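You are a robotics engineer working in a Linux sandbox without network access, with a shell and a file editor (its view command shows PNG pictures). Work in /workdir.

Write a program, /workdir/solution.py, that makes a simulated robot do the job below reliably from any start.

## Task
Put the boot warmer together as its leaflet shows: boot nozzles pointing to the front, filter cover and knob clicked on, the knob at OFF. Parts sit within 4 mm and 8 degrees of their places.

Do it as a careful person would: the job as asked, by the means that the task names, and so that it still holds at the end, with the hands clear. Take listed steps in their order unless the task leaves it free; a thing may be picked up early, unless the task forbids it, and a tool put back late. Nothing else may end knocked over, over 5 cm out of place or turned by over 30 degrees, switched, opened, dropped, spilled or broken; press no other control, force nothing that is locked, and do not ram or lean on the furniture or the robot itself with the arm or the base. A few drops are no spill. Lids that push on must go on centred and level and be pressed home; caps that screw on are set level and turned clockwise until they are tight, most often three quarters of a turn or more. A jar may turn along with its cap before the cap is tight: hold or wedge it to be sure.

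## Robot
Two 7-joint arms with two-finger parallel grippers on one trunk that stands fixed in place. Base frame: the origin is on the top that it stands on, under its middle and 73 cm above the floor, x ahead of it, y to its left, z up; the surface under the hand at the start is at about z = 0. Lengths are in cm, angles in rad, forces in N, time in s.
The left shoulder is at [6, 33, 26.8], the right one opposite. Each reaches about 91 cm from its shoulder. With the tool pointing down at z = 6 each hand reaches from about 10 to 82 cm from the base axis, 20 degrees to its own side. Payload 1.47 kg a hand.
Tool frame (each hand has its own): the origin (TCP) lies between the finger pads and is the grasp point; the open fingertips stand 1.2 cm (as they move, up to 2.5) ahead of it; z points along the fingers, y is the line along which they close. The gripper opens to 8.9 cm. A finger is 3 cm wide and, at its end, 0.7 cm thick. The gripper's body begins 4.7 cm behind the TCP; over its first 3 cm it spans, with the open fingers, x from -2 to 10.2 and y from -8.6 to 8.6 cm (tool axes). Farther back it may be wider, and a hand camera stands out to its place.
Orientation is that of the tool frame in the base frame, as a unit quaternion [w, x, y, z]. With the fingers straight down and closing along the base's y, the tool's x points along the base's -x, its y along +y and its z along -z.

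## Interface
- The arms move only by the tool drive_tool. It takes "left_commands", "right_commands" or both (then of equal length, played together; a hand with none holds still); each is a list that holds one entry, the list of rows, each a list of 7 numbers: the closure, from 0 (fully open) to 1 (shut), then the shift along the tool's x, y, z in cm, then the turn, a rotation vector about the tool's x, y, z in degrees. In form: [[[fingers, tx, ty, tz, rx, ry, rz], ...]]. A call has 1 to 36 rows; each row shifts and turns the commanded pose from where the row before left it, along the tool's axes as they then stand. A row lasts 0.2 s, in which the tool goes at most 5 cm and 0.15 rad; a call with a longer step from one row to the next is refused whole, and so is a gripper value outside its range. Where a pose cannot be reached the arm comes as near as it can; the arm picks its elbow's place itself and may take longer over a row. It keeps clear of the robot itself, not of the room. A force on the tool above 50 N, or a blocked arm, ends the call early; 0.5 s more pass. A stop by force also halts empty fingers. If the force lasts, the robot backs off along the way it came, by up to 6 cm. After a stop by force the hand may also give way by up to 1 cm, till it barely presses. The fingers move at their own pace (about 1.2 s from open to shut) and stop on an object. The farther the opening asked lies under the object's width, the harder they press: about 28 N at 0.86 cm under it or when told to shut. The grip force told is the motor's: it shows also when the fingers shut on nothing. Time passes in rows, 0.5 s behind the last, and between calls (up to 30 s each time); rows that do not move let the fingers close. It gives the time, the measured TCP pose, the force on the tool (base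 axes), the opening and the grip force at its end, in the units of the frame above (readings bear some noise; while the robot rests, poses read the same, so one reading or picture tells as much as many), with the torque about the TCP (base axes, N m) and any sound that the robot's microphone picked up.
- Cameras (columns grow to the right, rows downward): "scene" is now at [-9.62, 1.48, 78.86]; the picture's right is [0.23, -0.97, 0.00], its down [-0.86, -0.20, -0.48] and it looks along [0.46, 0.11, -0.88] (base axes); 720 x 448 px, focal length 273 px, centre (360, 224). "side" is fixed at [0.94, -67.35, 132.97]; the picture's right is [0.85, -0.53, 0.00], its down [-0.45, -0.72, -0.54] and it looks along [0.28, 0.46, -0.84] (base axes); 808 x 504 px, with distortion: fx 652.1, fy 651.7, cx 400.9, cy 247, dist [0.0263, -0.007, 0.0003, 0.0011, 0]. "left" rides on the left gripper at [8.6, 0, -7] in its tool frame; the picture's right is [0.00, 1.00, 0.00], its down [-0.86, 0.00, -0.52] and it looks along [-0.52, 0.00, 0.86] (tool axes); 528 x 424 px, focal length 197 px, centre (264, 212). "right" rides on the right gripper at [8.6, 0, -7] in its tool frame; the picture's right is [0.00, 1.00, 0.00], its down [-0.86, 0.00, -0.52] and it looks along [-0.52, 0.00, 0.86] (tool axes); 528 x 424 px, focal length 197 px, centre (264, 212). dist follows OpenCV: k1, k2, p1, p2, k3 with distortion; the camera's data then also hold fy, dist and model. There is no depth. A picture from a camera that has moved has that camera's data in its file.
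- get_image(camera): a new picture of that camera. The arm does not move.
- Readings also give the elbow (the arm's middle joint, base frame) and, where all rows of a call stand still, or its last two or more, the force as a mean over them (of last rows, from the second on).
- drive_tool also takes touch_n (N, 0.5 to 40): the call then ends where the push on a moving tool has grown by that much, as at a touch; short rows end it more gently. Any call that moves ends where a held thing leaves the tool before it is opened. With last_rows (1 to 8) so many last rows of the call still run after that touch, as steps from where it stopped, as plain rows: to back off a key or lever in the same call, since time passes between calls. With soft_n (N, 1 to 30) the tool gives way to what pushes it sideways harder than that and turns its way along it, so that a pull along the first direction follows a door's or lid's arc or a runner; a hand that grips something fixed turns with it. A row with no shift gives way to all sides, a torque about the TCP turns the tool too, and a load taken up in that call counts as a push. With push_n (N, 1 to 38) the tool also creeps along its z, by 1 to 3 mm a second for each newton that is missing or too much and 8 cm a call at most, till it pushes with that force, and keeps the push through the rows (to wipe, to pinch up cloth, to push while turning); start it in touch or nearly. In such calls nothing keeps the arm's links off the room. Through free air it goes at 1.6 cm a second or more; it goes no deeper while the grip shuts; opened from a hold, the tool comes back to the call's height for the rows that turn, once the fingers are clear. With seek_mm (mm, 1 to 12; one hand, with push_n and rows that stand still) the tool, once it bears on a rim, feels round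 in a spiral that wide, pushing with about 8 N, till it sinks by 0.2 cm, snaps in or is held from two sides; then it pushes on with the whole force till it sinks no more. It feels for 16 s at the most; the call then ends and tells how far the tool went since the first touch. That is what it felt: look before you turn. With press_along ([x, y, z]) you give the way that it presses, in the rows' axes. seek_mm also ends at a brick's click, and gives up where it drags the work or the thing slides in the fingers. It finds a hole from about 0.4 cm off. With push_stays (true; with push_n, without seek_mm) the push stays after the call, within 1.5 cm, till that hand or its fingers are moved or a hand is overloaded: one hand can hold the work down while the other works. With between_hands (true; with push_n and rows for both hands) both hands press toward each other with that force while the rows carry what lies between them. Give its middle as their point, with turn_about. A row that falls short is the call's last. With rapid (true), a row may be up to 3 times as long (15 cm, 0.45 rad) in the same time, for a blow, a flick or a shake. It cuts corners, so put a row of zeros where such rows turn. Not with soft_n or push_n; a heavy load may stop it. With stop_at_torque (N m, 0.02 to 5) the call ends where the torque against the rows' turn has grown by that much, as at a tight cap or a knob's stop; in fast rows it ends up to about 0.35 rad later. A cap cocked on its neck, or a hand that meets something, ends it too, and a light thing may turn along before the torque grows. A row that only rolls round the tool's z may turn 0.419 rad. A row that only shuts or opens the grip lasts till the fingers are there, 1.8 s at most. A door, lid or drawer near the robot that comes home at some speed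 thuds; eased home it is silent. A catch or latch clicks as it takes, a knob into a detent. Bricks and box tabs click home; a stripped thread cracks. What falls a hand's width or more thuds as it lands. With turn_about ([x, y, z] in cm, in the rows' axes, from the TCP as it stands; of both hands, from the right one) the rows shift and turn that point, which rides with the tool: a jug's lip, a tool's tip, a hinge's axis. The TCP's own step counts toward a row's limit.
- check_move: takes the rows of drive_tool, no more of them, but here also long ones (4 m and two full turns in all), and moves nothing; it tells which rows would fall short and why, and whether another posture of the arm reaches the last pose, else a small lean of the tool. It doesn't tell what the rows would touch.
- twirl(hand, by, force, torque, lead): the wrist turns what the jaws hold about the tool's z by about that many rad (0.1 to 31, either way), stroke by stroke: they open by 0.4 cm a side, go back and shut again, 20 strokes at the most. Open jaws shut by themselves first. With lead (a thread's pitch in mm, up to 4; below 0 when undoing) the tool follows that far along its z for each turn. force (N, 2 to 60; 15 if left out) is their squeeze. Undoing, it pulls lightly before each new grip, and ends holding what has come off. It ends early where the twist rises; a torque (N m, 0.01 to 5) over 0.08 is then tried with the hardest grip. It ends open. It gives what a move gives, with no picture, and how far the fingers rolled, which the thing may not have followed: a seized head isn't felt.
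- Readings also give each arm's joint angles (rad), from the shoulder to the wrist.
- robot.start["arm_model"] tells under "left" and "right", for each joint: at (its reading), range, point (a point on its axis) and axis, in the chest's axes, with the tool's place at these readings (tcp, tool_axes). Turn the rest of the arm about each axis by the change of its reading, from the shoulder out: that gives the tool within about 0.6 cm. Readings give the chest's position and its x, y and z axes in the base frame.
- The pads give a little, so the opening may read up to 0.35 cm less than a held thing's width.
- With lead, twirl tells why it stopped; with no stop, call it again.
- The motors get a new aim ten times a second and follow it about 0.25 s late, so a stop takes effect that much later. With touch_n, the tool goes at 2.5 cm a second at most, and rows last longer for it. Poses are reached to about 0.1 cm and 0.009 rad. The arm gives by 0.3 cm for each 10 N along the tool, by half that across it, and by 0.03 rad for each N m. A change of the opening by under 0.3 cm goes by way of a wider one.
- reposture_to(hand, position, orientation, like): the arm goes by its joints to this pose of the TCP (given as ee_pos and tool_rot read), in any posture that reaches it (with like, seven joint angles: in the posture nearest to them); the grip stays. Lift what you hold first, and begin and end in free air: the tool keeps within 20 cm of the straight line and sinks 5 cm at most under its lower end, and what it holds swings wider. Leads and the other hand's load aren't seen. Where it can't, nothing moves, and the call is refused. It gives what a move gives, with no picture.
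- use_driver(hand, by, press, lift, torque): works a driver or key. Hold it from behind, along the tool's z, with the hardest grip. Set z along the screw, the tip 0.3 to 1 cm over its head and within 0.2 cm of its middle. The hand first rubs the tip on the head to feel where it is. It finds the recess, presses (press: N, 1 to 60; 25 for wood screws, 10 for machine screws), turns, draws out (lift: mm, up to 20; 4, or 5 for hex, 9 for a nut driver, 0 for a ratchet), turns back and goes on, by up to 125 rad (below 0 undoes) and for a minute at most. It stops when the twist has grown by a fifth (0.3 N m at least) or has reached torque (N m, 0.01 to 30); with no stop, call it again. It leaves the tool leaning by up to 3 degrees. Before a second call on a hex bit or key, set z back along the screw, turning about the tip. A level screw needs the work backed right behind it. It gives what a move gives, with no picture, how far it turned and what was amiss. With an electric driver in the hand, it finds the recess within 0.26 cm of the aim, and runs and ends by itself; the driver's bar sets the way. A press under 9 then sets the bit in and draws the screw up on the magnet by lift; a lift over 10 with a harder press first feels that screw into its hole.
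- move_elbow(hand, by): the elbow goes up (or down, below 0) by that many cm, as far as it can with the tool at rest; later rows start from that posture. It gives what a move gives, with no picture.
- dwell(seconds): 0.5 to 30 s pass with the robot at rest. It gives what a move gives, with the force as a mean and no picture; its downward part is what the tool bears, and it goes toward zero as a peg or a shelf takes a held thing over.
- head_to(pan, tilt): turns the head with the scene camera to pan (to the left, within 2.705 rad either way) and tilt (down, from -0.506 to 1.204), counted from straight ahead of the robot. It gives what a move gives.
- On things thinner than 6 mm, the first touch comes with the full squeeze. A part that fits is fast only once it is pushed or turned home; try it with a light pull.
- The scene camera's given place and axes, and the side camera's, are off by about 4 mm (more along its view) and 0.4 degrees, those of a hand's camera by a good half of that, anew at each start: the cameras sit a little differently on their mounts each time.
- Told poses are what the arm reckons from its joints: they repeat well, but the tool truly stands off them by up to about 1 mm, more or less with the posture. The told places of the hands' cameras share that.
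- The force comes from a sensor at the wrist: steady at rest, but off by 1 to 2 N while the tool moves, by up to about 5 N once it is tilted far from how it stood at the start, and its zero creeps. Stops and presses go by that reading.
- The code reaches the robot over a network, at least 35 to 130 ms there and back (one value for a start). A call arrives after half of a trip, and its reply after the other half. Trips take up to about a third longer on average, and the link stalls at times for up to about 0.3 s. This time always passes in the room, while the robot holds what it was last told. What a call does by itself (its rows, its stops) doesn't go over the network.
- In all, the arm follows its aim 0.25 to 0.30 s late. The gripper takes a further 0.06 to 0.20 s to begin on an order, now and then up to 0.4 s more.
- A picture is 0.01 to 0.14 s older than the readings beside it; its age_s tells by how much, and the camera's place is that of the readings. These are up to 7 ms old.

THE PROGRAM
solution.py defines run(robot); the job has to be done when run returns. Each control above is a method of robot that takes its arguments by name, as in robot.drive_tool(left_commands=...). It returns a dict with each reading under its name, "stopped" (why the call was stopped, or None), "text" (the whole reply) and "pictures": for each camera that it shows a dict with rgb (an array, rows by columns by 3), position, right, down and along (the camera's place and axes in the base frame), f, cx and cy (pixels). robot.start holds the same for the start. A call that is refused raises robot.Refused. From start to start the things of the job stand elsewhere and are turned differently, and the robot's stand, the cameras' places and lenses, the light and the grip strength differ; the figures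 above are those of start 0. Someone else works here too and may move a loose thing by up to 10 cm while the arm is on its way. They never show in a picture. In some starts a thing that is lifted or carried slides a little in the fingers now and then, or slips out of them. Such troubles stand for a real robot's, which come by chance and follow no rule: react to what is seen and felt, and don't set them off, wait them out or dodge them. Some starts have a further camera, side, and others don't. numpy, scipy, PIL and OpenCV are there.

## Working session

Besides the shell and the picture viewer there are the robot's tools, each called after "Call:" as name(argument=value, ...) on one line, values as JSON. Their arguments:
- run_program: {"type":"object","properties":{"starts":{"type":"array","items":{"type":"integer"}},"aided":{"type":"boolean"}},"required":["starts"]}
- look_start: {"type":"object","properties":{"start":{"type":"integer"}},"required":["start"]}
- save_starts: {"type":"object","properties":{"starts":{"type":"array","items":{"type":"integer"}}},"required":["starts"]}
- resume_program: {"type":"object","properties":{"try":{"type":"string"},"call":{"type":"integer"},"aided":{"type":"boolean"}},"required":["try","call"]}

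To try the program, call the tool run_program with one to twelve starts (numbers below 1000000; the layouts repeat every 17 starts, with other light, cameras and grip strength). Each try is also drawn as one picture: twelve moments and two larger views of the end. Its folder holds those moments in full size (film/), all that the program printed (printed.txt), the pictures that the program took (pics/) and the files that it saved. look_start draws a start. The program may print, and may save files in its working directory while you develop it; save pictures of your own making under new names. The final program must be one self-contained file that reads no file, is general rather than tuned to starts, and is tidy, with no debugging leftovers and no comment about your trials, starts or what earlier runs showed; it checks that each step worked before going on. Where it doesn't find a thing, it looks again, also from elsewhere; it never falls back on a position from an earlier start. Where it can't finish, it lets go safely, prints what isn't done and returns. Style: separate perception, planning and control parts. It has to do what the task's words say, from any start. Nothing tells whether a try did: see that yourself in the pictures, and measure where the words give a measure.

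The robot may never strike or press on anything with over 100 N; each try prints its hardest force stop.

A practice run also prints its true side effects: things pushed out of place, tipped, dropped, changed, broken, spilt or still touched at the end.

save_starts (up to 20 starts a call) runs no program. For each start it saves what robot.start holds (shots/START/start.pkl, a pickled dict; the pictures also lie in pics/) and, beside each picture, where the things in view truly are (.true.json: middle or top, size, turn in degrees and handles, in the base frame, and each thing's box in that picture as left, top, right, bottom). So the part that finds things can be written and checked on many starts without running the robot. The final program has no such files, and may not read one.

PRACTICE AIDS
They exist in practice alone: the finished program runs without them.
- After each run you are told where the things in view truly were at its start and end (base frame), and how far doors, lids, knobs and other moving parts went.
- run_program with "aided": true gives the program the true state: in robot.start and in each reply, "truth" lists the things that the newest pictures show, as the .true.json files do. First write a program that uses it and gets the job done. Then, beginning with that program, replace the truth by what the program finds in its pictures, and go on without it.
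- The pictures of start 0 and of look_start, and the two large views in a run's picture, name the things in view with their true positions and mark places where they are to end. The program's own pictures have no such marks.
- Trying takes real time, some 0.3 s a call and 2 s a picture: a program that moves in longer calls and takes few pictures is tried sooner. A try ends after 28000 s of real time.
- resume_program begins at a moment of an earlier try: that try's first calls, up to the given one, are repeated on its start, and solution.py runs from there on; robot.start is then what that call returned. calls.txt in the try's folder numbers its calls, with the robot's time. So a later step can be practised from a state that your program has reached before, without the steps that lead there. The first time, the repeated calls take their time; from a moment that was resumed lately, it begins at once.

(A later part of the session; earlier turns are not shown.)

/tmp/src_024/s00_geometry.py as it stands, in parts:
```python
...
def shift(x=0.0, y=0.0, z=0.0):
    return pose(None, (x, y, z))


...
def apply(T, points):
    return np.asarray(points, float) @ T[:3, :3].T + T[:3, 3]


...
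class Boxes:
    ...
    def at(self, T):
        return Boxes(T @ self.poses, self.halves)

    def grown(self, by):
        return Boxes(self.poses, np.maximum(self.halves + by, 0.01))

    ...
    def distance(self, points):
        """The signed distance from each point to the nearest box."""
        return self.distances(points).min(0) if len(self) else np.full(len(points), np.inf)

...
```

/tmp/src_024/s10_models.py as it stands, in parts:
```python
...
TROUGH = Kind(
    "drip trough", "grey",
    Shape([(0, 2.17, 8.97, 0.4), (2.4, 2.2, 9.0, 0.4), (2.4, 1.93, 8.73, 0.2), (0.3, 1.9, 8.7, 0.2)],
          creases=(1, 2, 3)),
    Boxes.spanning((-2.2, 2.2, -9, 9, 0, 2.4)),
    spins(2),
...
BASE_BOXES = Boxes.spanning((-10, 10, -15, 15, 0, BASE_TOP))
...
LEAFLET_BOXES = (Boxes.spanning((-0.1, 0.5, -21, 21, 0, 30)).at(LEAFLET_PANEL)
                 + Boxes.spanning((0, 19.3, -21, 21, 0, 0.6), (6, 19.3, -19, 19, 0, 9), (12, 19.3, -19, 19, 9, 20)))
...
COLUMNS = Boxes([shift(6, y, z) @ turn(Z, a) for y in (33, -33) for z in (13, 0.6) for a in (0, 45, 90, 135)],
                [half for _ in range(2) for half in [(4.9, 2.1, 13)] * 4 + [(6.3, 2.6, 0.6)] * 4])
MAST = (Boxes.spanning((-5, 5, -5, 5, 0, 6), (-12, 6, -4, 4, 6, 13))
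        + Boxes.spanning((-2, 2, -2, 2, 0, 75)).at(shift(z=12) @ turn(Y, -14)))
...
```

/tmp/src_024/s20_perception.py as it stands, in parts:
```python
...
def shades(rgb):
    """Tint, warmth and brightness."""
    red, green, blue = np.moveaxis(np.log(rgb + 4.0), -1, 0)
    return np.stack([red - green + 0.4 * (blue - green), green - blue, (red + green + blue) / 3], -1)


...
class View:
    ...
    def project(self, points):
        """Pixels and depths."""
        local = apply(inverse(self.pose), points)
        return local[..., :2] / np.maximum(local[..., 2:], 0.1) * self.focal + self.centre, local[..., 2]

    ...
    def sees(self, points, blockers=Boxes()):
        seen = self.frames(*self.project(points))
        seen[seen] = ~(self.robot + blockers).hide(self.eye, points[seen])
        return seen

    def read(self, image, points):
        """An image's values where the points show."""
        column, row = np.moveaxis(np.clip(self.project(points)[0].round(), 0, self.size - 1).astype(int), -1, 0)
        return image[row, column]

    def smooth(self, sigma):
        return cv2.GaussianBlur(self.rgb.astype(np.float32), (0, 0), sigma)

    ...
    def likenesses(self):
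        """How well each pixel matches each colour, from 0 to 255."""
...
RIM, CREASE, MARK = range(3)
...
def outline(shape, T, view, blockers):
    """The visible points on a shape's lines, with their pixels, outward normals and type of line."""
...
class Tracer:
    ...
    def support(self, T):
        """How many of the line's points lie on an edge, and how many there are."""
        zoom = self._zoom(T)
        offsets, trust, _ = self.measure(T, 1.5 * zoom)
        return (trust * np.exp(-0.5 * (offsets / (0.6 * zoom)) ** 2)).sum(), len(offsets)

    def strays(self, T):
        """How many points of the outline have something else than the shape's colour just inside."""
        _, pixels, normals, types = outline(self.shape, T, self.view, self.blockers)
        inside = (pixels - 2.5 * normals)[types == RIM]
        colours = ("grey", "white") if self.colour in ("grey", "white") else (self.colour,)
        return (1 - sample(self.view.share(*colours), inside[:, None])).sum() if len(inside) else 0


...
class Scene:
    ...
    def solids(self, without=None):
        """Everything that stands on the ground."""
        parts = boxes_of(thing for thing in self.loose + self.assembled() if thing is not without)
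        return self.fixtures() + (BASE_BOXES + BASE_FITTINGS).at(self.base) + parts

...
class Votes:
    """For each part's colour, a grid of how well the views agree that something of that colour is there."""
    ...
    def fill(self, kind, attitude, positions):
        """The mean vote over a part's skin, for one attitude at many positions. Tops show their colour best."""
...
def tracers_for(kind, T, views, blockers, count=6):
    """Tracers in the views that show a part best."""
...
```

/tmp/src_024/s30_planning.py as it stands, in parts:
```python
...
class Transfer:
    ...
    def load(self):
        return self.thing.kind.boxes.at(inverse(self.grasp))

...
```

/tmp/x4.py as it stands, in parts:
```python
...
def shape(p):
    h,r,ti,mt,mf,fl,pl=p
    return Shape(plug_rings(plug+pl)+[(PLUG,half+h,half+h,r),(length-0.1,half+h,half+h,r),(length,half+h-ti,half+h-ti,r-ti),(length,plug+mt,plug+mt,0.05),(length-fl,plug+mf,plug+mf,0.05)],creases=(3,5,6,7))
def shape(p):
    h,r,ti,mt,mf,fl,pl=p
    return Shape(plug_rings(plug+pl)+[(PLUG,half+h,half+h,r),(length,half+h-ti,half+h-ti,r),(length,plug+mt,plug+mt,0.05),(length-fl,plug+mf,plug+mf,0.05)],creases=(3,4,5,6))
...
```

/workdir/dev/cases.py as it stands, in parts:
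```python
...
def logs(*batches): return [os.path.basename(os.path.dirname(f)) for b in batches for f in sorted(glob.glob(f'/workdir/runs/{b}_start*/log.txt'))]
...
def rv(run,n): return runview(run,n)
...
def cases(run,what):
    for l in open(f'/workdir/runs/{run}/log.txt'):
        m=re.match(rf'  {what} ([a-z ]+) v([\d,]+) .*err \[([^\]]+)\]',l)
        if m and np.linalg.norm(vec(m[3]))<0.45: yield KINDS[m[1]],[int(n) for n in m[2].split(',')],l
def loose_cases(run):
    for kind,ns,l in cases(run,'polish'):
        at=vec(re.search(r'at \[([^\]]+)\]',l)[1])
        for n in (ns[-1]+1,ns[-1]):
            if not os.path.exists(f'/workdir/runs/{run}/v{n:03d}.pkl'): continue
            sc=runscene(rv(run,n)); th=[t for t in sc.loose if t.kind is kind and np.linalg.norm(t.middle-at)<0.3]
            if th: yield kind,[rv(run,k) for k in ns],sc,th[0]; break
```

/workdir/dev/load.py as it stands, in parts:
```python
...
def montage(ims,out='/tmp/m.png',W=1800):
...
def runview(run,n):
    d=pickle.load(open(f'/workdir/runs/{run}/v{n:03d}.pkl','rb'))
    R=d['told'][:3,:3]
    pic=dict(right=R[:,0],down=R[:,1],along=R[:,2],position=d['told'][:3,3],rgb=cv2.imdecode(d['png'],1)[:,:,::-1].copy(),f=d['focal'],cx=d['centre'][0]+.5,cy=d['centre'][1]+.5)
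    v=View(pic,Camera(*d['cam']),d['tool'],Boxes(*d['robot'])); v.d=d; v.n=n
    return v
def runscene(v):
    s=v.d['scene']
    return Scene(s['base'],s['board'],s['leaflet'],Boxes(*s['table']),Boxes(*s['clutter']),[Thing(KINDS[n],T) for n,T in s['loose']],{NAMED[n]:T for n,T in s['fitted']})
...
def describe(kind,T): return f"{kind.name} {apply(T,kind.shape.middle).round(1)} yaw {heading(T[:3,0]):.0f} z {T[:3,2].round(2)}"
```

```bash
cd /workdir; cat dev/load.py; cat dev/pics.py; head -60 runs/024_start227/log.txt | cut -c1-200; ls runs/024_start227 | head -80 | tr '\n' ' '
```

```text
import pickle,sys,json,glob,time,os
_SRC=sorted(glob.glob('/workdir/src/s*.py'))
for _f in _SRC: exec(compile(open(_f).read(),_f,'exec'))
np.set_printoptions(precision=2,suppress=True,linewidth=200)
def start(s): return pickle.load(open(f'/workdir/shots/{s}/start.pkl','rb'))
def survey(s): return pickle.load(open(f'/workdir/data/survey{s}.pkl','rb'))
KINDS={k.name:k for k,_ in STOCK}
def upright_truth(truth):
    out=[]
    for t in truth:
        k=KINDS.get(t['name'])
        if k and t['tilt']==0:
            T=turn(Z,t['yaw']+90); T[:3,3]=np.array(t['centre'])-T[:3,:3]@k.shape.middle; out.append((k,T))
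    return out
def base_y(truth): return [t['centre'][1] for t in truth if t['name']=='boot warmer base'][0]
def views_of(d):
    chest=pose(None,(0.01,0.01,26.8)); arms={h:Arm(d['arm_model'][h],chest) for h in HANDS}; cams={h:Camera() for h in HANDS}; out=[]
    for sh in d['shots']:
        B=Boxes()
        for h,(T,q,g) in sh['state'].items():
            B=B+(arms[h].boxes(q)[5:]+hand_boxes(g).grown(0.1)[:12].at(T) if h==sh['hand'] else arms[h].boxes(q)+hand_boxes(g).at(T))
        v=View(sh['pic'],cams[sh['hand']],sh['state'][sh['hand']][0],B); v.tag=sh['tag']; v.hand=sh['hand']; out.append(v)
    return out,cams
def draw(view,items,box=None,sc=3,gain=1.,pad=8):
    im=cv2.resize(np.clip(view.rgb[:,:,::-1]*gain,0,255).astype(np.uint8),None,fx=sc,fy=sc,interpolation=cv2.INTER_CUBIC); pts=[]
    for shape,T,occ in items:
        P,uv,n,ty=outline(shape,T,view,occ)
        for u,k in zip(uv,ty):
            cv2.circle(im,tuple(int(round(v*4)) for v in (u+0.5)*sc-0.5),4,[(0,255,0),(255,0,255),(0,255,255)][k],-1,cv2.LINE_AA,2); pts.append(u)
    if box is None and pts:
        pts=np.array(pts); box=[*np.maximum(pts.min(0)-pad,0),*(pts.max(0)+pad)]
    if box is not None:
        x0,y0,x1,y1=[int(v*sc) for v in box]; im=im[y0:y1,x0:x1]
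    return im
def wire(im,v,B,sc,col=(0,255,0)):
    for c in B.corners():
        uv,z=v.project(c)
        if z.min()<1: continue
        for i in range(8):
            for b in(1,2,4):
                if not i&b: cv2.line(im,tuple(int(x) for x in (uv[i]+.5)*sc),tuple(int(x) for x in (uv[i|b]+.5)*sc),col,1,cv2.LINE_AA)
def montage(ims,out='/tmp/m.png',W=1800):
    rows=[];cur=[];w=0
    for i in ims:
        i=i[:,:W]
        if w+i.shape[1]>W: rows.append(cur);cur=[];w=0
        cur.append(i); w+=i.shape[1]
    rows.append(cur); R=[]
    for r in rows:
        H=max(i.shape[0] for i in r); x=np.hstack([cv2.copyMakeBorder(i,0,H-i.shape[0],0,0,0) for i in r]); R.append(cv2.copyMakeBorder(x,0,2,0,W-x.shape[1],0))
    cv2.imwrite(out,np.vstack(R))
def calibrated(s):
    d=survey(s); V,cams=views_of(d); c=pickle.load(open('/workdir/data/calib.pkl','rb'))[s]
    for h in HANDS: cams[h].correction,cams[h].table=c['cams'][h]
    return d,V,cams,c['base'],c['board']
def scene_of(s):
    d,V,cams,base,board=calibrated(s); l,tp,th,cp,ch=pickle.load(open('/workdir/data/scenes.pkl','rb'))[s]
    return d,V,Scene(base,board,l,Boxes(tp,th),Boxes(cp,ch))
def full_scene(s):
    P,base,board,leaflet,t,c=pickle.load(open(f'/workdir/data/parts{s}.pkl','rb'))
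    return Scene(base,board,leaflet,Boxes(*t),Boxes(*c),[Thing(KINDS[n],T) for n,T in P])
def arms_of(s):
    st=start(s); return {h:Arm(st['arm_model'][h],pose(np.array(st['chest axes']).T,st['chest position'])) for h in HANDS}
NAMED={p.name:p for p in PLACES}
def runview(run,n):
    d=pickle.load(open(f'/workdir/runs/{run}/v{n:03d}.pkl','rb'))
    R=d['told'][:3,:3]
    pic=dict(right=R[:,0],down=R[:,1],along=R[:,2],position=d['told'][:3,3],rgb=cv2.imdecode(d['png'],1)[:,:,::-1].copy(),f=d['focal'],cx=d['centre'][0]+.5,cy=d['centre'][1]+.5)
    v=View(pic,Camera(*d['cam']),d['tool'],Boxes(*d['robot'])); v.d=d; v.n=n
    return v
def runscene(v):
    s=v.d['scene']
    return Scene(s['base'],s['board'],s['leaflet'],Boxes(*s['table']),Boxes(*s['clutter']),[Thing(KINDS[n],T) for n,T in s['loose']],{NAMED[n]:T for n,T in s['fitted']})
def survey_views(run,count=20):
    V=[runview(run,n) for n in range(count)]; cams={}
    for v in V[::-1]: v.camera=cams.setdefault(v.d['side'],Camera(pose(),v.camera.table))
    return V,cams
class Clean:
    """Views of a run without logging, by call number."""
    def __init__(self,run):
        D=f'/workdir/runs/{run}'; calls=[l.split() for l in open(D+'/calls.txt') if 'get_image' in l]
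        fs=[f for f in sorted(glob.glob(D+'/pics/*.png')) if not os.path.basename(f).startswith('000')]
        self.files={int(c[0]):f for c,f in zip(calls,fs)}; self.arms=arms_of(0); self.cams={h:Camera() for h in HANDS}; self.planner=Planner(self.arms)
    def told(self,n):
        j=json.load(open(self.files[n][:-3]+'json')); return j,pose(Rotation.from_matrix(np.array([j['right'],j['down'],j['along']]).T).as_matrix(),j['position'])@inverse(CAMERA_MOUNT)
    def view(self,n,gap=OPEN_GAP,other=None):
        j,T=self.told(n); side=self.files[n].split('_')[-1][:-4]; o=other_side(side); arm=self.arms[side]
        q=arm.solve(T[None])[0][0]; own=arm.boxes(q)[5:]+hand_boxes(gap)[:12].grown(0.1).at(T)
        oT,og=other or (PARKING[o],OPEN_GAP); oq=self.arms[o].solve(oT[None])[0][0]
        v=View(dict(j,rgb=cv2.imread(self.files[n])[:,:,::-1].copy()),self.cams[side],T,own+self.arms[o].boxes(oq)+hand_boxes(og).at(oT)); v.n=n; v.side=side
        return v
    def survey(self,search=True):
        me=self; first=list(self.files)[:24]
        class J(Job):
            def __init__(s): s.cameras=me.cams; s.scene=None; s.seen=[]
            def views_from(s,side,poses):
                out=[me.view(n) for T in poses for n in first if me.files[n].endswith(side+'.png') and separation(me.told(n)[1],T)[0]<1.5 and separation(me.told(n)[1],T)[1]<5]; s.seen+=out
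                return out
            def search(s,*a):
                if search: Job.search(s,*a)
        j=J(); j.survey(); self.scene,self.views=j.scene,j.seen
        return j.scene
    def cached(self,run):
        f=f'/tmp/clean_{run}.pkl'
        if os.path.exists(f):
            c,s=pickle.load(open(f,'rb'))
            for h in HANDS: self.cams[h].correction,self.cams[h].table=c[h]
            self.scene=Scene(s[0],s[1],s[2],Boxes(*s[3]),Boxes(*s[4]),[Thing(KINDS[n],T) for n,T in s[5]])
        else:
            s=self.survey(); pickle.dump(({h:(c.correction,c.table) for h,c in self.cams.items()},(s.base,s.board,s.leaflet,(s.table.poses,s.table.halves),(s.clutter.poses,s.clutter.halves),[(t.kind.name,t.pose) for t in s.loose])),open(f,'wb'))
        return self
def clean(run): return Clean(run).cached(run)
def describe(kind,T): return f"{kind.name} {apply(T,kind.shape.middle).round(1)} yaw {heading(T[:3,0]):.0f} z {T[:3,2].round(2)}"
"""pics.py RUN            list;   pics.py RUN n n n [sc=]   montage of a clean run's pictures"""
import sys,glob,json,os,cv2,numpy as np
run=sys.argv[1]; D=f'/workdir/runs/{run}'
calls=[l.split() for l in open(D+'/calls.txt') if 'get_image' in l]
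fs=[f for f in sorted(glob.glob(D+'/pics/*.png')) if not os.path.basename(f).startswith('000')]
times={int(c[0]):c[1] for c in calls}; files={int(c[0]):f for c,f in zip(calls,fs)}
opts=dict(a.split('=') for a in sys.argv[2:] if '=' in a); ns=[int(a) for a in sys.argv[2:] if '=' not in a]
if not ns:
    lo,hi=float(opts.get('t0',0)),float(opts.get('t1',1e9)); out=[]
    for n,f in files.items():
        j=json.load(open(f[:-3]+'json')); R=np.array([j['right'],j['down'],j['along']]).T
        M=np.array([[0,1,0],[-0.8557,0,-0.5175],[-0.5175,0,0.8557]]).T; Rt=R@M.T; p=np.array(j['position'])-Rt@[8.6,0,-7]
        if lo<=float(times[n])<=hi: out.append(f"{n}{f.split('_')[-1][0]} t{float(times[n]):.0f} ({p[0]:.1f},{p[1]:.1f},{p[2]:.1f}) s{np.degrees(np.arccos(np.clip(-Rt[2,2],-1,1))):.0f}")
    print(' | '.join(out))
else:
    sc=float(opts.get('sc',1)); g=float(opts.get('gain',1)); ims=[]
    for n in ns:
        im=cv2.resize(np.clip(cv2.imread(files[n])*g,0,255).astype(np.uint8),None,fx=sc,fy=sc,interpolation=cv2.INTER_CUBIC); cv2.putText(im,f'{n} t{times[n]}',(4,16),0,0.6,(0,255,255),2); ims.append(im)
    k=max(1,int(1600//ims[0].shape[1])); ims+=[ims[0]*0]*(-len(ims)%k)
    cv2.imwrite('/tmp/m.png',np.vstack([np.hstack(ims[i:i+k]) for i in range(0,len(ims),k)]))
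  calibrated q 0.91 [34.35  1.98  1.16]
    repos r like [-0.32 -0.01  0.    1.75  0.03  1.3  -0.32] got [ 0.06 -0.01 -0.38  1.75  0.03  1.3  -0.32]
    drift r [ 0.06 -0.01 -0.38  1.75  0.03  1.3  -0.32] planned [-0.32 -0.01  0.    1.75  0.03  1.3  -0.32]
  calibrated q 0.88 [34.38  2.08  1.19]
    repos l like [-0.4   0.04  0.    1.69  0.04  1.31 -0.41] got [-0.13  0.05 -0.28  1.69  0.06  1.31 -0.42]
  polish boot nozzle v0,1,2,3 at [ 37.9 -37.    4.7] q 0.65 n 482 moved [0.01 0.6 ] 
  polish filter cover v0,1,2,3 at [27.4 25.2  2.3] q 0.56 n 489 moved [0.1 1. ] 
  polish boot nozzle v0,1,2,3 at [37.8 41.1  4.7] q 0.52 n 484 moved [0.16 2.29] 
  polish boot tube v0,1,2,3 at [ 49.1 -28.7   6.6] q 0.53 n 576 moved [0.05 1.56] 
  polish boot tube v0,1,2,3 at [46.3 31.6  6.6] q 0.49 n 546 moved [0.06 0.88] 
  polish boot tube v0,1,2,3 at [ 49.5 -36.    6.6] q 0.56 n 461 moved [0.04 0.94] 
  polish glove tube v0,1,2,3 at [ 57.4 -33.7   4.8] q 0.52 n 380 moved [0.03 2.52] 
  polish boot tube v0,1,2,3 at [11.  20.9  2.1] q 0.40 n 389 moved [0.26 2.54] 
  polish timer knob v0,1,2,3 at [ 26.7 -39.2   2.1] q 0.54 n 219 moved [ 0.09 14.55] 
  polish glove paddle v0,1,2,3 at [ 26.3 -19.5   6. ] q 0.49 n 334 moved [0.05 0.95] 
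  polish air filter v0,1,2,3 at [27.2 36.7  3.7] q 0.47 n 389 moved [0.17 1.25] 
  polish glove tube v0,1,2,3 at [21.5 33.2  6. ] q 0.50 n 360 moved [0.19 5.94] 
  polish drip trough v0,1,2,3 at [ 17.1 -18.7   1.2] q 0.62 n 1261 moved [0.83 1.26] 
  polish drip trough v0,1,2,3 at [ 17.1 -18.7   1.2] q 0.62 n 1261 moved [  1.05 179.1 ] 
  polish drip trough v0,1,2,3 at [ 17.1 -18.7   1.2] q 0.62 n 1261 moved [ 1.78 91.33] 
  polish glove paddle v0,1,2,3 at [25.9 52.5  1.3] q 0.38 n 413 moved [0.52 4.05] 
  find_parts v0,1,2,3 709s thorough False wanted 14 left ['drip trough']
  polish drip trough v0,1,2,3 at [ 17.1 -18.7   1.2] q 0.62 n 1261 moved [0.85 3.12] 
  polish drip trough v0,1,2,3 at [ 17.1 -18.7   1.2] q 0.62 n 1261 moved [ 1.88 91.17] 
  polish drip trough v0,1,2,3 at [ 17.1 -18.7   1.2] q 0.62 n 1261 moved [  0.99 177.27] 
  polish drip trough v0,1,2,3 at [ 17.1 -18.7   1.2] q 0.62 n 1260 moved [ 1.71 90.82] 
  find_parts v0,1,2,3 116s thorough False wanted 1 left ['drip trough']
  polish drip trough v0,1,2,3 at [ 17.1 -18.7   1.2] q 0.62 n 1261 moved [0.85 3.12] 
  polish drip trough v0,1,2,3 at [ 17.1 -18.7   1.2] q 0.62 n 1261 moved [  0.99 177.27] 
  find_parts v0,1,2,3 93s thorough True wanted 1 left ['drip trough']
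PLAN air filter #48 32s: left air filter [27.2 36.7  3.7] cost 5.4 w 6.6 slant 15/15 pt [-1.   0.   4.9] goal [33.9  6.2  4.7] back False
  polish air filter v20 at [27.3 36.5  3.7] q 0.80 n 179 moved [0.13 0.35] err [-0.13  0.03  0.  ] yaw 0/0 tilt 0.1/0
  polish air filter v20,21 at [27.3 36.5  3.7] q 0.81 n 486 moved [0.02 0.67] err [-0.11  0.02  0.01] yaw -0/0 tilt 0.1/0
    #54 t112 l touch_n=6 [26.66 36.58  7.36] F [0.2 0.3 0.1] gap 7.99  
  grip gap 6.59 F [-0.1  0.3  0.3]
  held air filter v22 q 0.84 n 390 in tool [ 0.03  0.01 -0.2 ] [-0.1 -0.1 -0.2] err [0.06 0.   0.06] yaw 0/0 tilt 0.3/0
  base v22 q 0.83 n 477 at [34.38  2.06  1.22] -0.18 [[34.4, 2.0, 5.3]]
  insert: home [33.15  6.26 10.76]
    #62 t126 l touch_n=5 [33.16  6.23 15.23] F [0.  0.6 0.1] gap 6.59  
    #63 t131 l touch_n=5 [33.13  6.24 10.91] F [0.  0.2 1. ] gap 6.59  TOUCH
    #64 t132 l touch_n=10 [33.18  6.2  10.89] F [0.  0.4 0.6] gap 6.59  TOUCH
  inserted 0.12589924428457522
  base v23 q 0.79 n 682 at [34.35  2.05  1.2 ] -0.15 [[34.4, 2.0, 5.3]]
  standing air filter v23 q 0.61 n 88 moved [-0.02 -0.05  0.  ] [ 0.   0.6 -0.1] err [-0.05 -0.   -0.04] yaw -0/0 tilt 0.7/0
  misfit air filter 0.12
PLAN filter cover #67 2s: right filter cover [27.4 25.2  2.3] cost 1.2 w 3.0 slant 0/0 pt [0.  0.  1.2] goal [33.9  6.2  8.2] back False
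  polish filter cover v24 at [27.4 25.   2.3] q 0.83 n 142 moved [0.21 0.18] err [-0.04 -0.02 -0.  ] yaw 0/0 tilt 0.0/0
  polish filter cover v24,25 at [27.4 25.   2.3] q 0.86 n 340 moved [0.02 0.16] err [-0.03 -0.04  0.01] yaw 0/0 tilt 0.0/0
    #78 t158 r touch_n=6 [27.39 25.02  4.31] F [0.3 0.2 0. ] gap 4.4  
  grip gap 3.0 F [0.3 0.1 0.1]
  held filter cover v26 q 0.89 n 211 in tool [-0.02 -0.04  0.07] [-0.2 -0.2 -0.3] err [-0.05  0.03 -0.01] yaw 0/0 tilt 0.4/0
  base v26 q 0.87 n 417 at [34.37  2.    1.18] 0.22 [[34.4, 2.0, 5.3]]
  insert: home [33.91  6.2  11.32]
    #86 t169 r touch_n=5 [33.89  6.28 13.6 ] F [ 0.2  0.1 -0.3] gap 3.0  
    #87 t172 r touch_n=5 [33.91  6.22 11.37] F [ 0.5  0.5 -1.8] gap 3.0 snap TOUCH
    #88 t174 r touch_n=10 [33.91  6.22 11.37] F [-0.3 -0.5  0.1] gap 3.0  TOUCH
  inserted 0
  base v27 q 0.86 n 381 at [34.36  1.99  1.17] 0.22 [[34.4, 2.0, 5.3]]
  standing filter cover v27 q 0.86 n 144 moved [-0.01 -0.03  0.01] [-0.7 -0.2 -0.1] err [-0.06 -0.05 -0.02] yaw 0/0 tilt 0.6/0
  misfit filter cover 0.11
calls.txt film film.png log.txt pics printed.txt solution.py v000.pkl v001.pkl v002.pkl v003.pkl v004.pkl v005.pkl v006.pkl v007.pkl v008.pkl v009.pkl v010.pkl v011.pkl v012.pkl v013.pkl v014.pkl v015.pkl v016.pkl v017.pkl v018.pkl v019.pkl v020.pkl v021.pkl v022.pkl v023.pkl v024.pkl v025.pkl v026.pkl v027.pkl v028.pkl v029.pkl v030.pkl v031.pkl v032.pkl v033.pkl v034.pkl v035.pkl v036.pkl v037.pkl v038.pkl v039.pkl v040.pkl v041.pkl v042.pkl v043.pkl v044.pkl v045.pkl v046.pkl v047.pkl v048.pkl v049.pkl v050.pkl v051.pkl v052.pkl v053.pkl v054.pkl v055.pkl v056.pkl 
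```

```bash
cd /workdir; cat > /tmp/t10.py <<'EOF'
exec(open('/workdir/dev/load.py').read())
R='024_start227'
V=[runview(R,n) for n in (1,2,4,5,7,8)]
ims=[]
for v in V:
    im=v.rgb[:,:,::-1].copy()
    ims.append(im)
for v in V[3:]:
    ev=np.stack([v.likenesses[c] for c in ('table','wood','grey')],-1); ims.append(ev)
montage(ims,W=1600)
for v in V: print(v.n,v.d['side'],v.camera.table, v.eye)
EOF
OMP_NUM_THREADS=1 python /tmp/t10.py; cat src/s10_models.py | sed -n 1,257p | grep -n -i -A12 "^TROUGH"
```

```text
143:TROUGH = Kind(
144-    "drip trough", "grey",
145-    Shape([(0, 2.17, 8.97, 0.4), (2.4, 2.2, 9.0, 0.4), (2.4, 1.93, 8.73, 0.2), (0.3, 1.9, 8.7, 0.2)],
146-          creases=(1, 2, 3)),
147-    Boxes.spanning((-2.2, 2.2, -9, 9, 0, 2.4)),
148-    spins(2),
149-    [(X, 4.4, 0, [(0, y, z) for y in (0, 2, -2, 4, -4, 6.5, -6.5) for z in (1.85, 1.2)]),
150-     (Z, 2.4, 1, [(0, y, 1.2) for y in (0, 4, -4)])],
151-    (0, 0, 1.0))
152-STOCK = [(NOZZLE, 2), (COVER, 1), (PADDLE, 2), (GLOVE_TUBE, 2), (FILTER, 1), (KNOB, 1), (TROUGH, 1), (BOOT_TUBE, 4)]
153-
154-# The base's frame lies under its middle: x toward its back, y to the left as seen from its front.
155-BOOT_SOCKETS = [(6.6, 5.2), (6.6, -5.2)]Traceback (most recent call last):
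  File "/tmp/t10.py", line 9, in <module>
    ev=np.stack([v.likenesses[c] for c in ('table','wood','grey')],-1); ims.append(ev)
                 ^^^^^^^^^^^^
    val = self.func(instance)
  File "/workdir/src/s20_perception.py", line 81, in likenesses
    channels = cv2.split(shades(image) - self.camera.table.astype(np.float32))
                                         ^^^^^^^^^^^^^^^^^^^^^^^^
AttributeError: 'NoneType' object has no attribute 'astype'
```

View /tmp/m.png

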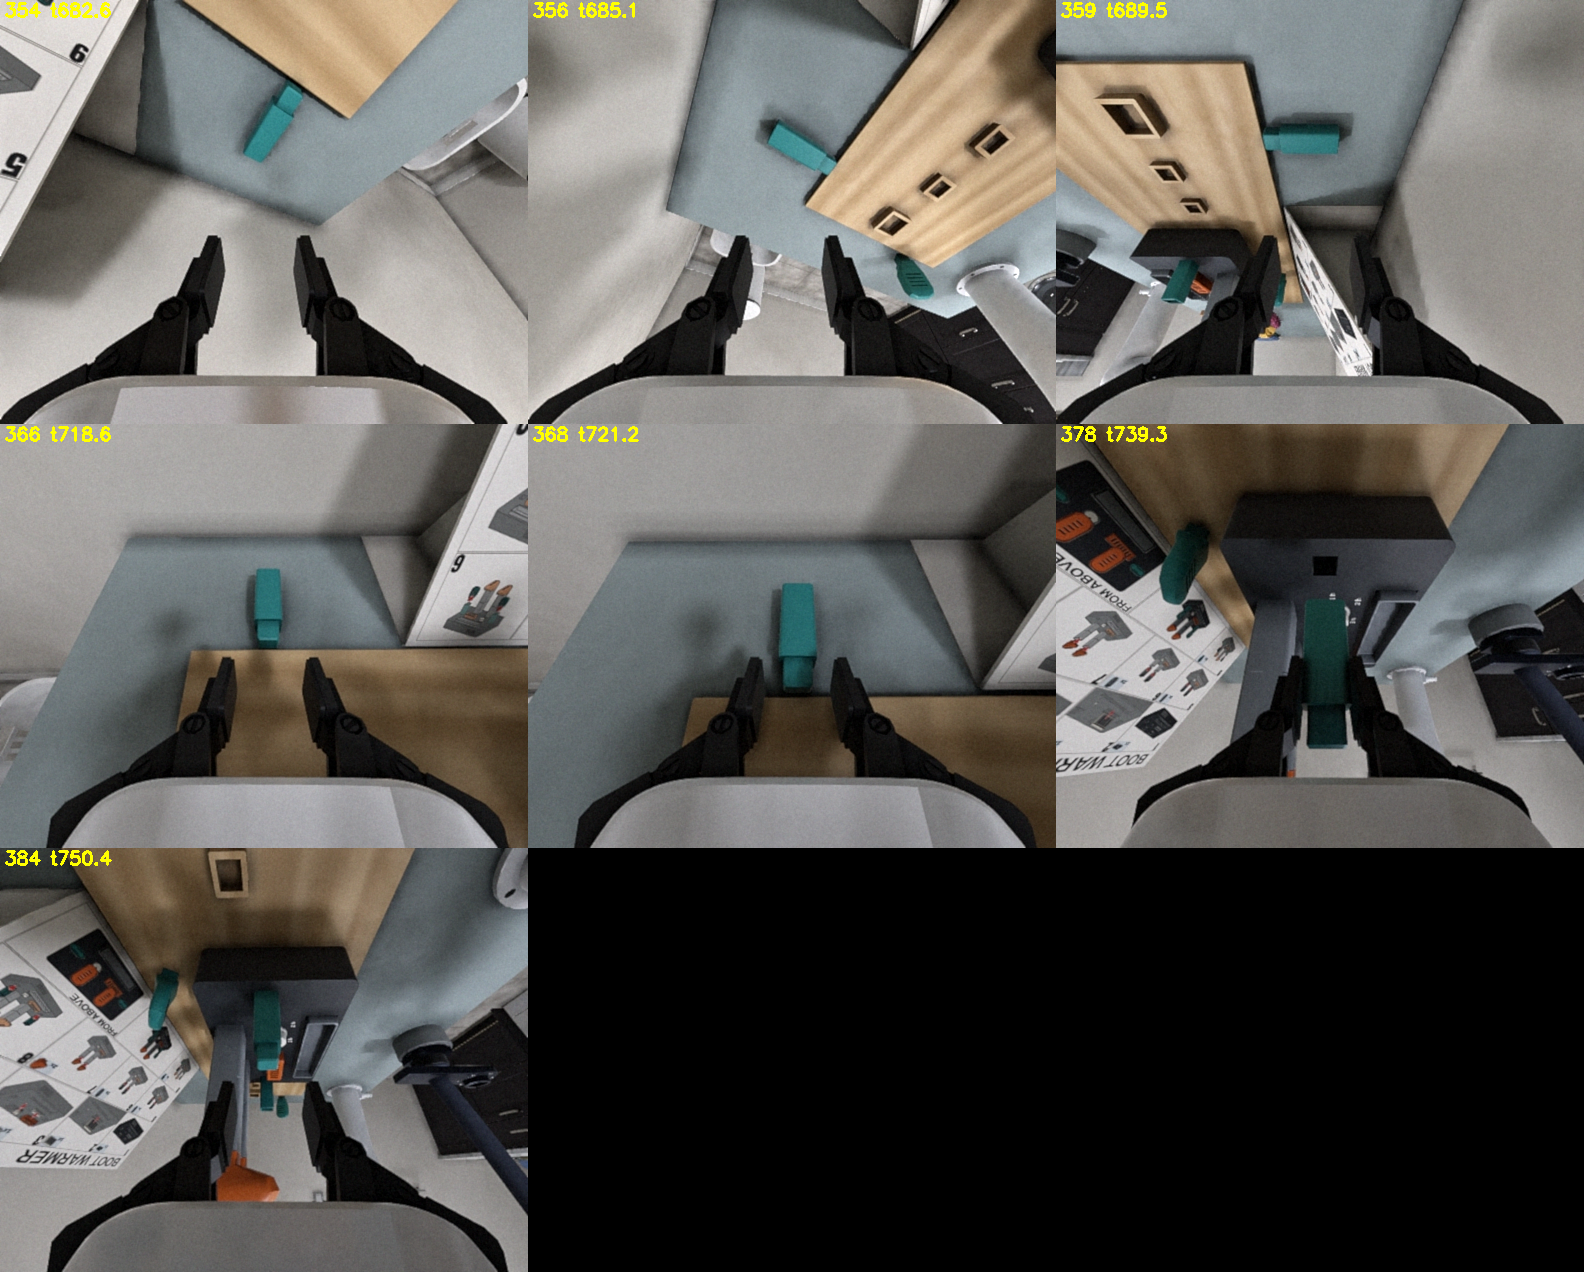

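```bash
cd /workdir; cat > /tmp/t10.py <<'EOF'
exec(open('/workdir/dev/load.py').read())
R='024_start227'
last={}
for n in range(20,57):
    v=runview(R,n); last[v.d['side']]=v.camera
V=[runview(R,n) for n in range(20)]
for v in V: v.camera=last[v.d['side']]
sc=runscene(runview(R,20))
T=shift(17.1,-18.6,0)
good=[v for v in V if v.sees(apply(T,TROUGH.shape.vertices)).mean()>0.7]
print([(v.n,v.d['side']) for v in good],{k:c.table for k,c in last.items()})
ims=[]
for v in good[:6]:
    uv=v.project(apply(T,TROUGH.shape.vertices))[0]; x0,y0=np.maximum(uv.min(0)-15,0).astype(int); x1,y1=(uv.max(0)+15).astype(int)
    for im in (v.rgb[:,:,::-1],np.stack([v.likenesses[c] for c in ('table','wood','grey')],-1)):
        ims.append(cv2.resize(im[y0:y1,x0:x1],None,fx=3,fy=3))
    pts=apply(T,np.array([[0,y,0.3] for y in np.linspace(-7,7,15)])); sh=shades(v.read(v.smooth(0.9),pts))-v.camera.table
    print(v.n,np.median(sh,0).round(3))
montage(ims,W=1500)
votes=Votes(V,sc,(0,-40,0.3),(40,0,13)); print(votes.fill(TROUGH,T,np.zeros((1,3))), len(sc.clutter.poses), sc.clutter.poses[:,:3,3], sc.clutter.halves)
EOF
OMP_NUM_THREADS=1 python /tmp/t10.py
```

```text
[(1, 'left'), (2, 'left'), (3, 'right'), (4, 'right'), (5, 'right'), (6, 'right'), (7, 'right'), (8, 'right'), (10, 'right'), (11, 'right'), (16, 'left'), (18, 'left')] {'left': array([-0.1 , -0.04,  4.9 ], dtype=float32), 'right': array([-0.1 , -0.03,  4.91], dtype=float32)}
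1 [ 0.03 -0.03 -0.73]
2 [ 0.04 -0.04 -0.86]
3 [ 0.05 -0.03 -0.58]
4 [ 0.05 -0.04 -0.53]
5 [ 0.05 -0.04  0.05]
6 [ 0.04 -0.04 -0.41]
[0.05] 1 [[ 16.9  -73.94   3.46]] [[22.  15.   3.5]]
```

View /tmp/m.png

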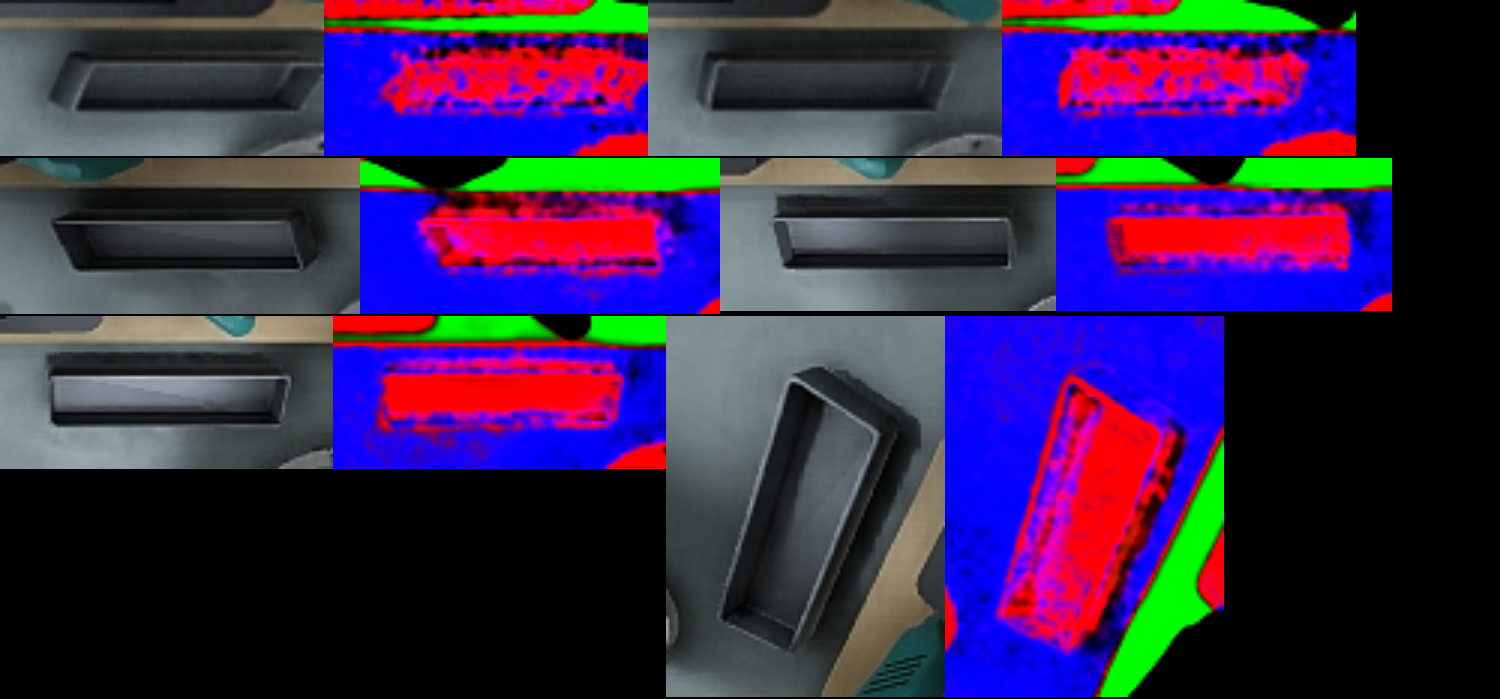

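```bash
cd /workdir; cat dev/cases.py; cat dev/debug.py | head -120
```

```text
exec(open('/workdir/dev/load.py').read())
import re,functools
def logs(*batches): return [os.path.basename(os.path.dirname(f)) for b in batches for f in sorted(glob.glob(f'/workdir/runs/{b}_start*/log.txt'))]
@functools.lru_cache(30)
def rv(run,n): return runview(run,n)
def vec(s): return np.array([float(x) for x in s.split()])
def cases(run,what):
    for l in open(f'/workdir/runs/{run}/log.txt'):
        m=re.match(rf'  {what} ([a-z ]+) v([\d,]+) .*err \[([^\]]+)\]',l)
        if m and np.linalg.norm(vec(m[3]))<0.45: yield KINDS[m[1]],[int(n) for n in m[2].split(',')],l
def loose_cases(run):
    for kind,ns,l in cases(run,'polish'):
        at=vec(re.search(r'at \[([^\]]+)\]',l)[1])
        for n in (ns[-1]+1,ns[-1]):
            if not os.path.exists(f'/workdir/runs/{run}/v{n:03d}.pkl'): continue
            sc=runscene(rv(run,n)); th=[t for t in sc.loose if t.kind is kind and np.linalg.norm(t.middle-at)<0.3]
            if th: yield kind,[rv(run,k) for k in ns],sc,th[0]; break


# ---- development logging (not part of the final file) ----
import pickle as _pk, time as _tm, traceback as _tb
np.set_printoptions(precision=2, suppress=True, linewidth=200)
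_LOG = open('log.txt', 'w'); _S = dict(n=0, truth=[], job=None, calls=0)
def _log(*a):
    print(*a, file=_LOG, flush=True)
def _slant(T): return round(float(np.degrees(np.arccos(np.clip(-T[2, 2], -1, 1)))))
def _terr(kind, T):
    c = apply(T, kind.shape.middle); tr = [t for t in _S['truth'] if t['name'] == kind.name]
    if not tr: return ''
    t = min(tr, key=lambda t: np.linalg.norm(t['centre'] - c))
    return f"err {c - t['centre']} yaw {heading(T[:3, 0]):.0f}/{t['yaw'] + 90:.0f} tilt {np.degrees(np.arccos(np.clip(T[2, 2], -1, 1))):.1f}/{t['tilt']}"
class _Robot:
    def __init__(self, robot): self._r = robot; self.start = robot.start; self.Refused = robot.Refused
    def __getattr__(self, name):
        f = getattr(self._r, name)
        def call(**k):
            try: r = f(**k)
            except self.Refused as e: _log(f"    REFUSED {name} {str(e)[:200]} {k if name == 'reposture_to' else ''}"); raise
            _S['calls'] += 1
            if name == 'get_image':
                _S['truth'] = r.get('truth', [])
                if r.get('heard'): _log('    PICTURE HEARD', r['heard'])
            else:
                side = 'left' if 'left_commands' in k or k.get('hand') == 'left' else 'right'
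                opts = ' '.join(f'{a}={b}' for a, b in k.items() if a in ('touch_n', 'push_n', 'seek_mm'))
                extra = ' '.join(str(b) for a, b in r.items() if 'went' in a or 'heard' in a)
                stop = r['stopped'] or ''
                stop = 'TOUCH' if 'changed by as much' in stop else 'SANK' if 'it sank' in stop else stop[:150]
                if name == 'reposture_to' and np.abs(np.array(r[side + '_joint angles']) - k['like']).max() > 0.2: _log(f"    repos {side[0]} like {np.array(k['like'])} got {np.array(r[side + '_joint angles'])}")
                if opts or stop or extra:
                    _log(f"    #{_S['calls']} t{r['time']:.0f} {side[0]} {opts} {np.array(r[side + '_ee_pos'])} F {np.array(r[side + '_wrist_force'])} gap {r[side + '_finger_gap']} {extra} {stop}")
                known = ('time', 'left', 'right', 'chest', 'head', 'stopped', 'truth', 'heard', 'the left tool went', 'the right tool went')
                odd = [l for l in r['text'].split('\n') if l.strip() and not l.startswith(known)]
                if odd: _log('      text:', odd[:4])
            return r
        return call
def _wrap(owner, name, after=None, before=None):
    f = getattr(owner, name) if owner else globals()[name]
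    def g(*a, **k):
        if before: before(*a, **k)
        t = _tm.time()
        try: r = f(*a, **k)
        except (ValueError, IndexError): _S['tb'] = _tb.format_exc(); raise
        if after: after(r, _tm.time() - t, *a, **k)
        return r
    if owner: setattr(owner, name, g)
    else: globals()[name] = g
def _state(scene):
    return scene and dict(base=scene.base, board=scene.board, leaflet=scene.leaflet, table=(scene.table.poses, scene.table.halves), clutter=(scene.clutter.poses, scene.clutter.halves),
                loose=[(t.kind.name, t.pose) for t in scene.loose], fitted=[(p.name, t) for p, t in scene.fitted.items()])
def _saveview(v, dt, job):
    v.n = _S['n']; _S['n'] += 1
    _pk.dump(dict(png=cv2.imencode('.png', v.rgb[:, :, ::-1])[1], told=v.told, focal=v.focal, centre=v.centre, tool=v.tool, robot=(v.robot.poses, v.robot.halves), side=job.busy, cam=(v.camera.correction, v.camera.table),
                  truth=_S['truth'], scene=_state(job.scene), joints=job.hand.joints, gap=job.hand.gap, held=job.held and job.held.side == job.busy and (job.held.thing.kind.name, job.held.grasp)), open(f'v{v.n:03d}.pkl', 'wb'))
_wrap(Job, 'view', _saveview)
def _vs(views): return 'v' + ','.join(str(getattr(v, 'n', '?')) for v in views[:4])
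def _plan(t, dt, P, scene, place, busy):
    _log(f"PLAN {place.name} #{_S['calls']} {dt:.0f}s:", t and f"{'' if t.place else 'DRAG ' if t.drags else 'DETOUR '}{t.side} {t.thing.kind.name} {t.thing.middle.round(1)} cost {t.cost:.1f} w {t.width} slant {_slant(t.pick)}/{_slant(t.goal @ t.grasp)} pt {apply(t.grasp, (0, 0, fingertip(t.width) - 0.6)).round(1)} goal {t.goal[:3, 3].round(1)} back {t.backs_out}")
_wrap(Planner, 'next_transfer', _plan)
_wrap(None, 'polish', lambda r, dt, kind, T, views, *a: _log(f"  polish {kind.name} {_vs(views)} at {apply(r.pose, kind.shape.middle).round(1)} q {r.quality:.2f} n {r.points:.0f} moved {np.round(separation(r.pose, T, kind.shape.middle), 2)}", _terr(kind, r.pose) if len(views) < 5 else ''))
_wrap(None, 'fit_held', lambda r, dt, kind, T, v, b: _log(f"  held {kind.name} {_vs(v)} q {r.quality:.2f} n {r.points:.0f} in tool {v[0].tool[:3, :3].T @ twist_between(T, r.pose, kind.shape.middle)[:3]} {np.degrees(v[0].tool[:3, :3].T @ twist_between(T, r.pose)[3:]).round(1)}", _terr(kind, r.pose)))
_wrap(None, 'fit_standing', lambda r, dt, kind, T, views, b: _log(f"  standing {kind.name} {_vs(views)} q {r.quality:.2f} n {r.points:.0f} moved {twist_between(T, r.pose, kind.shape.middle)[:3]} {np.degrees(twist_between(T, r.pose)[3:]).round(1)}", _terr(kind, r.pose)))
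_wrap(None, 'other_way_round', lambda r, dt, kind, T, views, b: r is not None and _log(f"  OTHERWAY {kind.name} {_vs(views)} {r[:3, 2]}", _terr(kind, r)))
_wrap(None, 'follow_base', lambda r, dt, views, scene, *a: _log(f"  base {_vs(views)} q {r.quality:.2f} n {r.points:.0f} at {r.pose[:3, 3]} {heading(r.pose[:3, 0]):.2f}", [t['centre'] for t in _S['truth'] if t['name'] == 'boot warmer base']))
_wrap(None, 'find_parts', lambda r, dt, views, scene, wanted, low, high, thorough=False: _log(f"  find_parts {_vs(views)} {dt:.0f}s thorough {thorough} wanted {len(wanted)} left {[k.name for k in r]}"))
_wrap(None, 'missing_from', lambda r, dt, views, scene, things: r and _log(f"  missing {_vs(views)} {[(t.kind.name, t.middle.round(1)) for t in r]}"))
_wrap(Job, 'misfit', lambda r, dt, job, place, views: _log(f"  misfit {place.name} {r and round(r, 2)}"))
_wrap(Job, 'insert', lambda r, dt, job, t: _log(f"  inserted {r}"), lambda job, t: _log(f"  insert: home {(t.goal @ t.grasp)[:3, 3]}"))
_wrap(Hand, 'resists_pull', lambda r, dt, h: _log(f"  pull {r}"))
_wrap(Hand, 'grip', lambda r, dt, h: _log(f"  grip gap {h.gap} F {h.force}"))
def _rec(job, s):
    _log(f"RECOVER #{_S['calls']} {s} {s.where}")
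    if s.__context__ is not None or 'nothing to work' in str(s): _log(_S.get('tb'))
    if 'get through' in str(s): _log('    at', job.hand.joints, job.hand.pose[:3, 3], 'route', _S['legs'][0], [(l.posture, l.by_joints) for l in _S['legs'][1]], _S['legs'][2][:3, 3])
_wrap(Job, 'recover', None, _rec)
_wrap(None, 'calibrate', lambda r, *a: _log(f"  calibrated q {r.quality:.2f} {r.pose[:3, 3]}"))
_wrap(Job, 'inspect', None, lambda job, p: _log(f"INSPECT {p}"))
def _drift(r, dt, h, legs, target):
    if abs(h.joints[2]) > 0.35: _log(f"    drift {h.name[0]} {h.joints} planned {legs[-1].posture}")
_wrap(Hand, 'travel', _drift, lambda h, legs, target: _S.update(legs=(h.joints, legs, target)))
_wrap(Job, 'look_over', None, lambda job: _log('LOOK OVER'))
for _n in ('advance', 'survey'): _wrap(Job, _n)
def _anyroute(r, dt, m, start, haven, goal):
    if r is None or dt > 4: _log(f"    ROUTE {r and len(r)} {dt:.0f}s from {start} to {goal} room {m.room(np.array([start, goal]))}")
_wrap(Mover, 'any_route', _anyroute)
_run = run
def run(robot):
    t = _tm.time()
    try: _run(_Robot(robot))
    except Exception: print(_tb.format_exc())
    print(f"[{_S['n']} views, {_tm.time() - t:.0f}s, cpu {_tm.process_time():.0f}s]")
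```

```bash
cd /workdir; cat > /tmp/t11.py <<'EOF'
exec(open('/workdir/dev/cases.py').read())
def stats(kind,T,V,sc,th):
    tr=tracers_for(kind,T,V,sc.solids(th).grown(-0.1))
    if not tr: return None
    h,n=np.sum([t.support(T) for t in tr],0)
    st=sum(t.strays(T) for t in tr); rim=sum((outline(kind.shape,T,t.view,t.blockers)[3]==RIM).sum() for t in tr)
    skin=apply(T,kind.skin)
    B=BASE_BOXES.at(sc.base); hard=sc.ground+B+LEAFLET_BOXES.at(sc.leaflet)+COLUMNS+MAST
    return h/(n+10),n,st/max(rim,1),hard.distance(skin).min(),(sc.ground+sc.solids(th)).distance(skin).min()
if sys.argv[1]=='ph':
    R='024_start227'
    for ns in ((44,45,46),(49,50,51),(54,55,56),(47,48),(52,53)):
        for k in (ns[0],min(ns[-1]+1,56)):
            sc=runscene(rv(R,k)); th=[t for t in sc.loose if t.kind is TROUGH][0]
            print(ns,describe(TROUGH,th.pose),np.round(stats(TROUGH,th.pose,[rv(R,n) for n in ns],sc,th),2))
else:
    out=[]
    for run in logs(*sys.argv[1:]):
        for kind,V,sc,th in loose_cases(run):
            if len(V)>=2 and kind.colour in('grey','white'):
                s=stats(kind,th.pose,V,sc,th)
                if s: out.append((kind.name,len(V),run,V[0].n,*s))
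    pickle.dump(out,open(f'/tmp/st_{sys.argv[1]}.pkl','wb'))
EOF
export OMP_NUM_THREADS=1; python /tmp/t11.py ph; (python /tmp/t11.py 024 018 & python /tmp/t11.py 023 015; wait)
python - <<'EOF'
import pickle,numpy as np
np.set_printoptions(precision=2,suppress=True)
d=pickle.load(open('/tmp/st_024.pkl','rb'))+pickle.load(open('/tmp/st_023.pkl','rb'))
for k in sorted({r[0] for r in d}):
    a=np.array([r[4:] for r in d if r[0]==k]); print(k,len(a))
    for nm,c in zip(('q','n','stray','hard','any'),a.T): print('  ',nm,np.percentile(c,[0,2,10,50,90,98,100]))
EOF
```

```text
(44, 45, 46) drip trough [41.2  3.9 10.7] yaw -180 z [ 0.01 -0.01 -1.  ] [  0.08 340.     0.26   1.34   1.34]
(44, 45, 46) drip trough [41.9  4.2  7.5] yaw 180 z [ 0.71  0.   -0.71] [  0.72 158.     0.14  -2.89  -2.89]
(49, 50, 51) drip trough [51.1 -3.6  7.5] yaw 180 z [ 0.71  0.   -0.71] [  0.21 340.     0.89   4.12   4.12]
(49, 50, 51) drip trough [55.3  3.1  3.3] yaw 173 z [-0.99  0.   -0.1 ] [  0.62 497.     0.39  -0.3   -0.3 ]
(54, 55, 56) drip trough [55.3  3.1  3.3] yaw 173 z [-1.    0.   -0.09] [  0.34 372.     0.57  -0.3   -0.3 ]
(54, 55, 56) drip trough [55.3  3.1  3.3] yaw 173 z [-1.    0.   -0.09] [  0.34 372.     0.57  -0.3   -0.3 ]
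(47, 48) drip trough [41.9  4.2  7.5] yaw 180 z [ 0.71  0.   -0.71] [  0.61 180.     0.12  -2.89  -2.89]
(47, 48) drip trough [51.1 -3.6  7.5] yaw 180 z [ 0.71  0.   -0.71] [  0.18 251.     0.88   4.12   4.12]
(52, 53) drip trough [55.3  3.1  3.3] yaw 173 z [-0.99  0.   -0.1 ] [  0.42 470.     0.32  -0.3   -0.3 ]
(52, 53) drip trough [55.3  3.1  3.3] yaw 173 z [-1.    0.   -0.09] [  0.62 614.     0.33  -0.3   -0.3 ]
air filter 50
   q [0.36 0.59 0.69 0.79 0.82 0.83 0.85]
   n [127.   128.96 129.   480.5  488.   489.   489.  ]
   stray [0.14 0.16 0.17 0.54 0.57 0.58 0.58]
   hard [0.11 0.11 0.13 0.17 0.2  0.2  0.2 ]
   any [0.11 0.11 0.13 0.17 0.2  0.2  0.2 ]
boot tube 287
   q [0.4  0.45 0.54 0.65 0.71 0.74 0.78]
   n [148.   234.48 287.2  349.   358.   497.96 705.  ]
   stray [0.03 0.04 0.06 0.18 0.34 0.41 0.52]
   hard [0.07 0.1  0.12 0.16 0.19 0.2  0.21]
   any [0.07 0.1  0.12 0.16 0.19 0.2  0.21]
drip trough 82
   q [0.46 0.49 0.53 0.64 0.7  0.74 0.75]
   n [526.   563.12 758.2  867.5  943.8  964.8  980.  ]
   stray [0.06 0.06 0.11 0.25 0.36 0.42 0.46]
   hard [-0.28 -0.17 -0.07  0.12  0.18  0.22  0.26]
   any [-0.28 -0.17 -0.07  0.12  0.18  0.22  0.26]
timer knob 66
   q [0.33 0.33 0.46 0.6  0.67 0.68 0.7 ]
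   n [ 93.   95.  102.  110.  115.  121.4 133. ]
   stray [0.02 0.02 0.03 0.16 0.26 0.3  0.31]
   hard [0.12 0.12 0.14 0.17 0.19 0.2  0.21]
   any [0.01 0.08 0.14 0.17 0.19 0.2  0.21]
```

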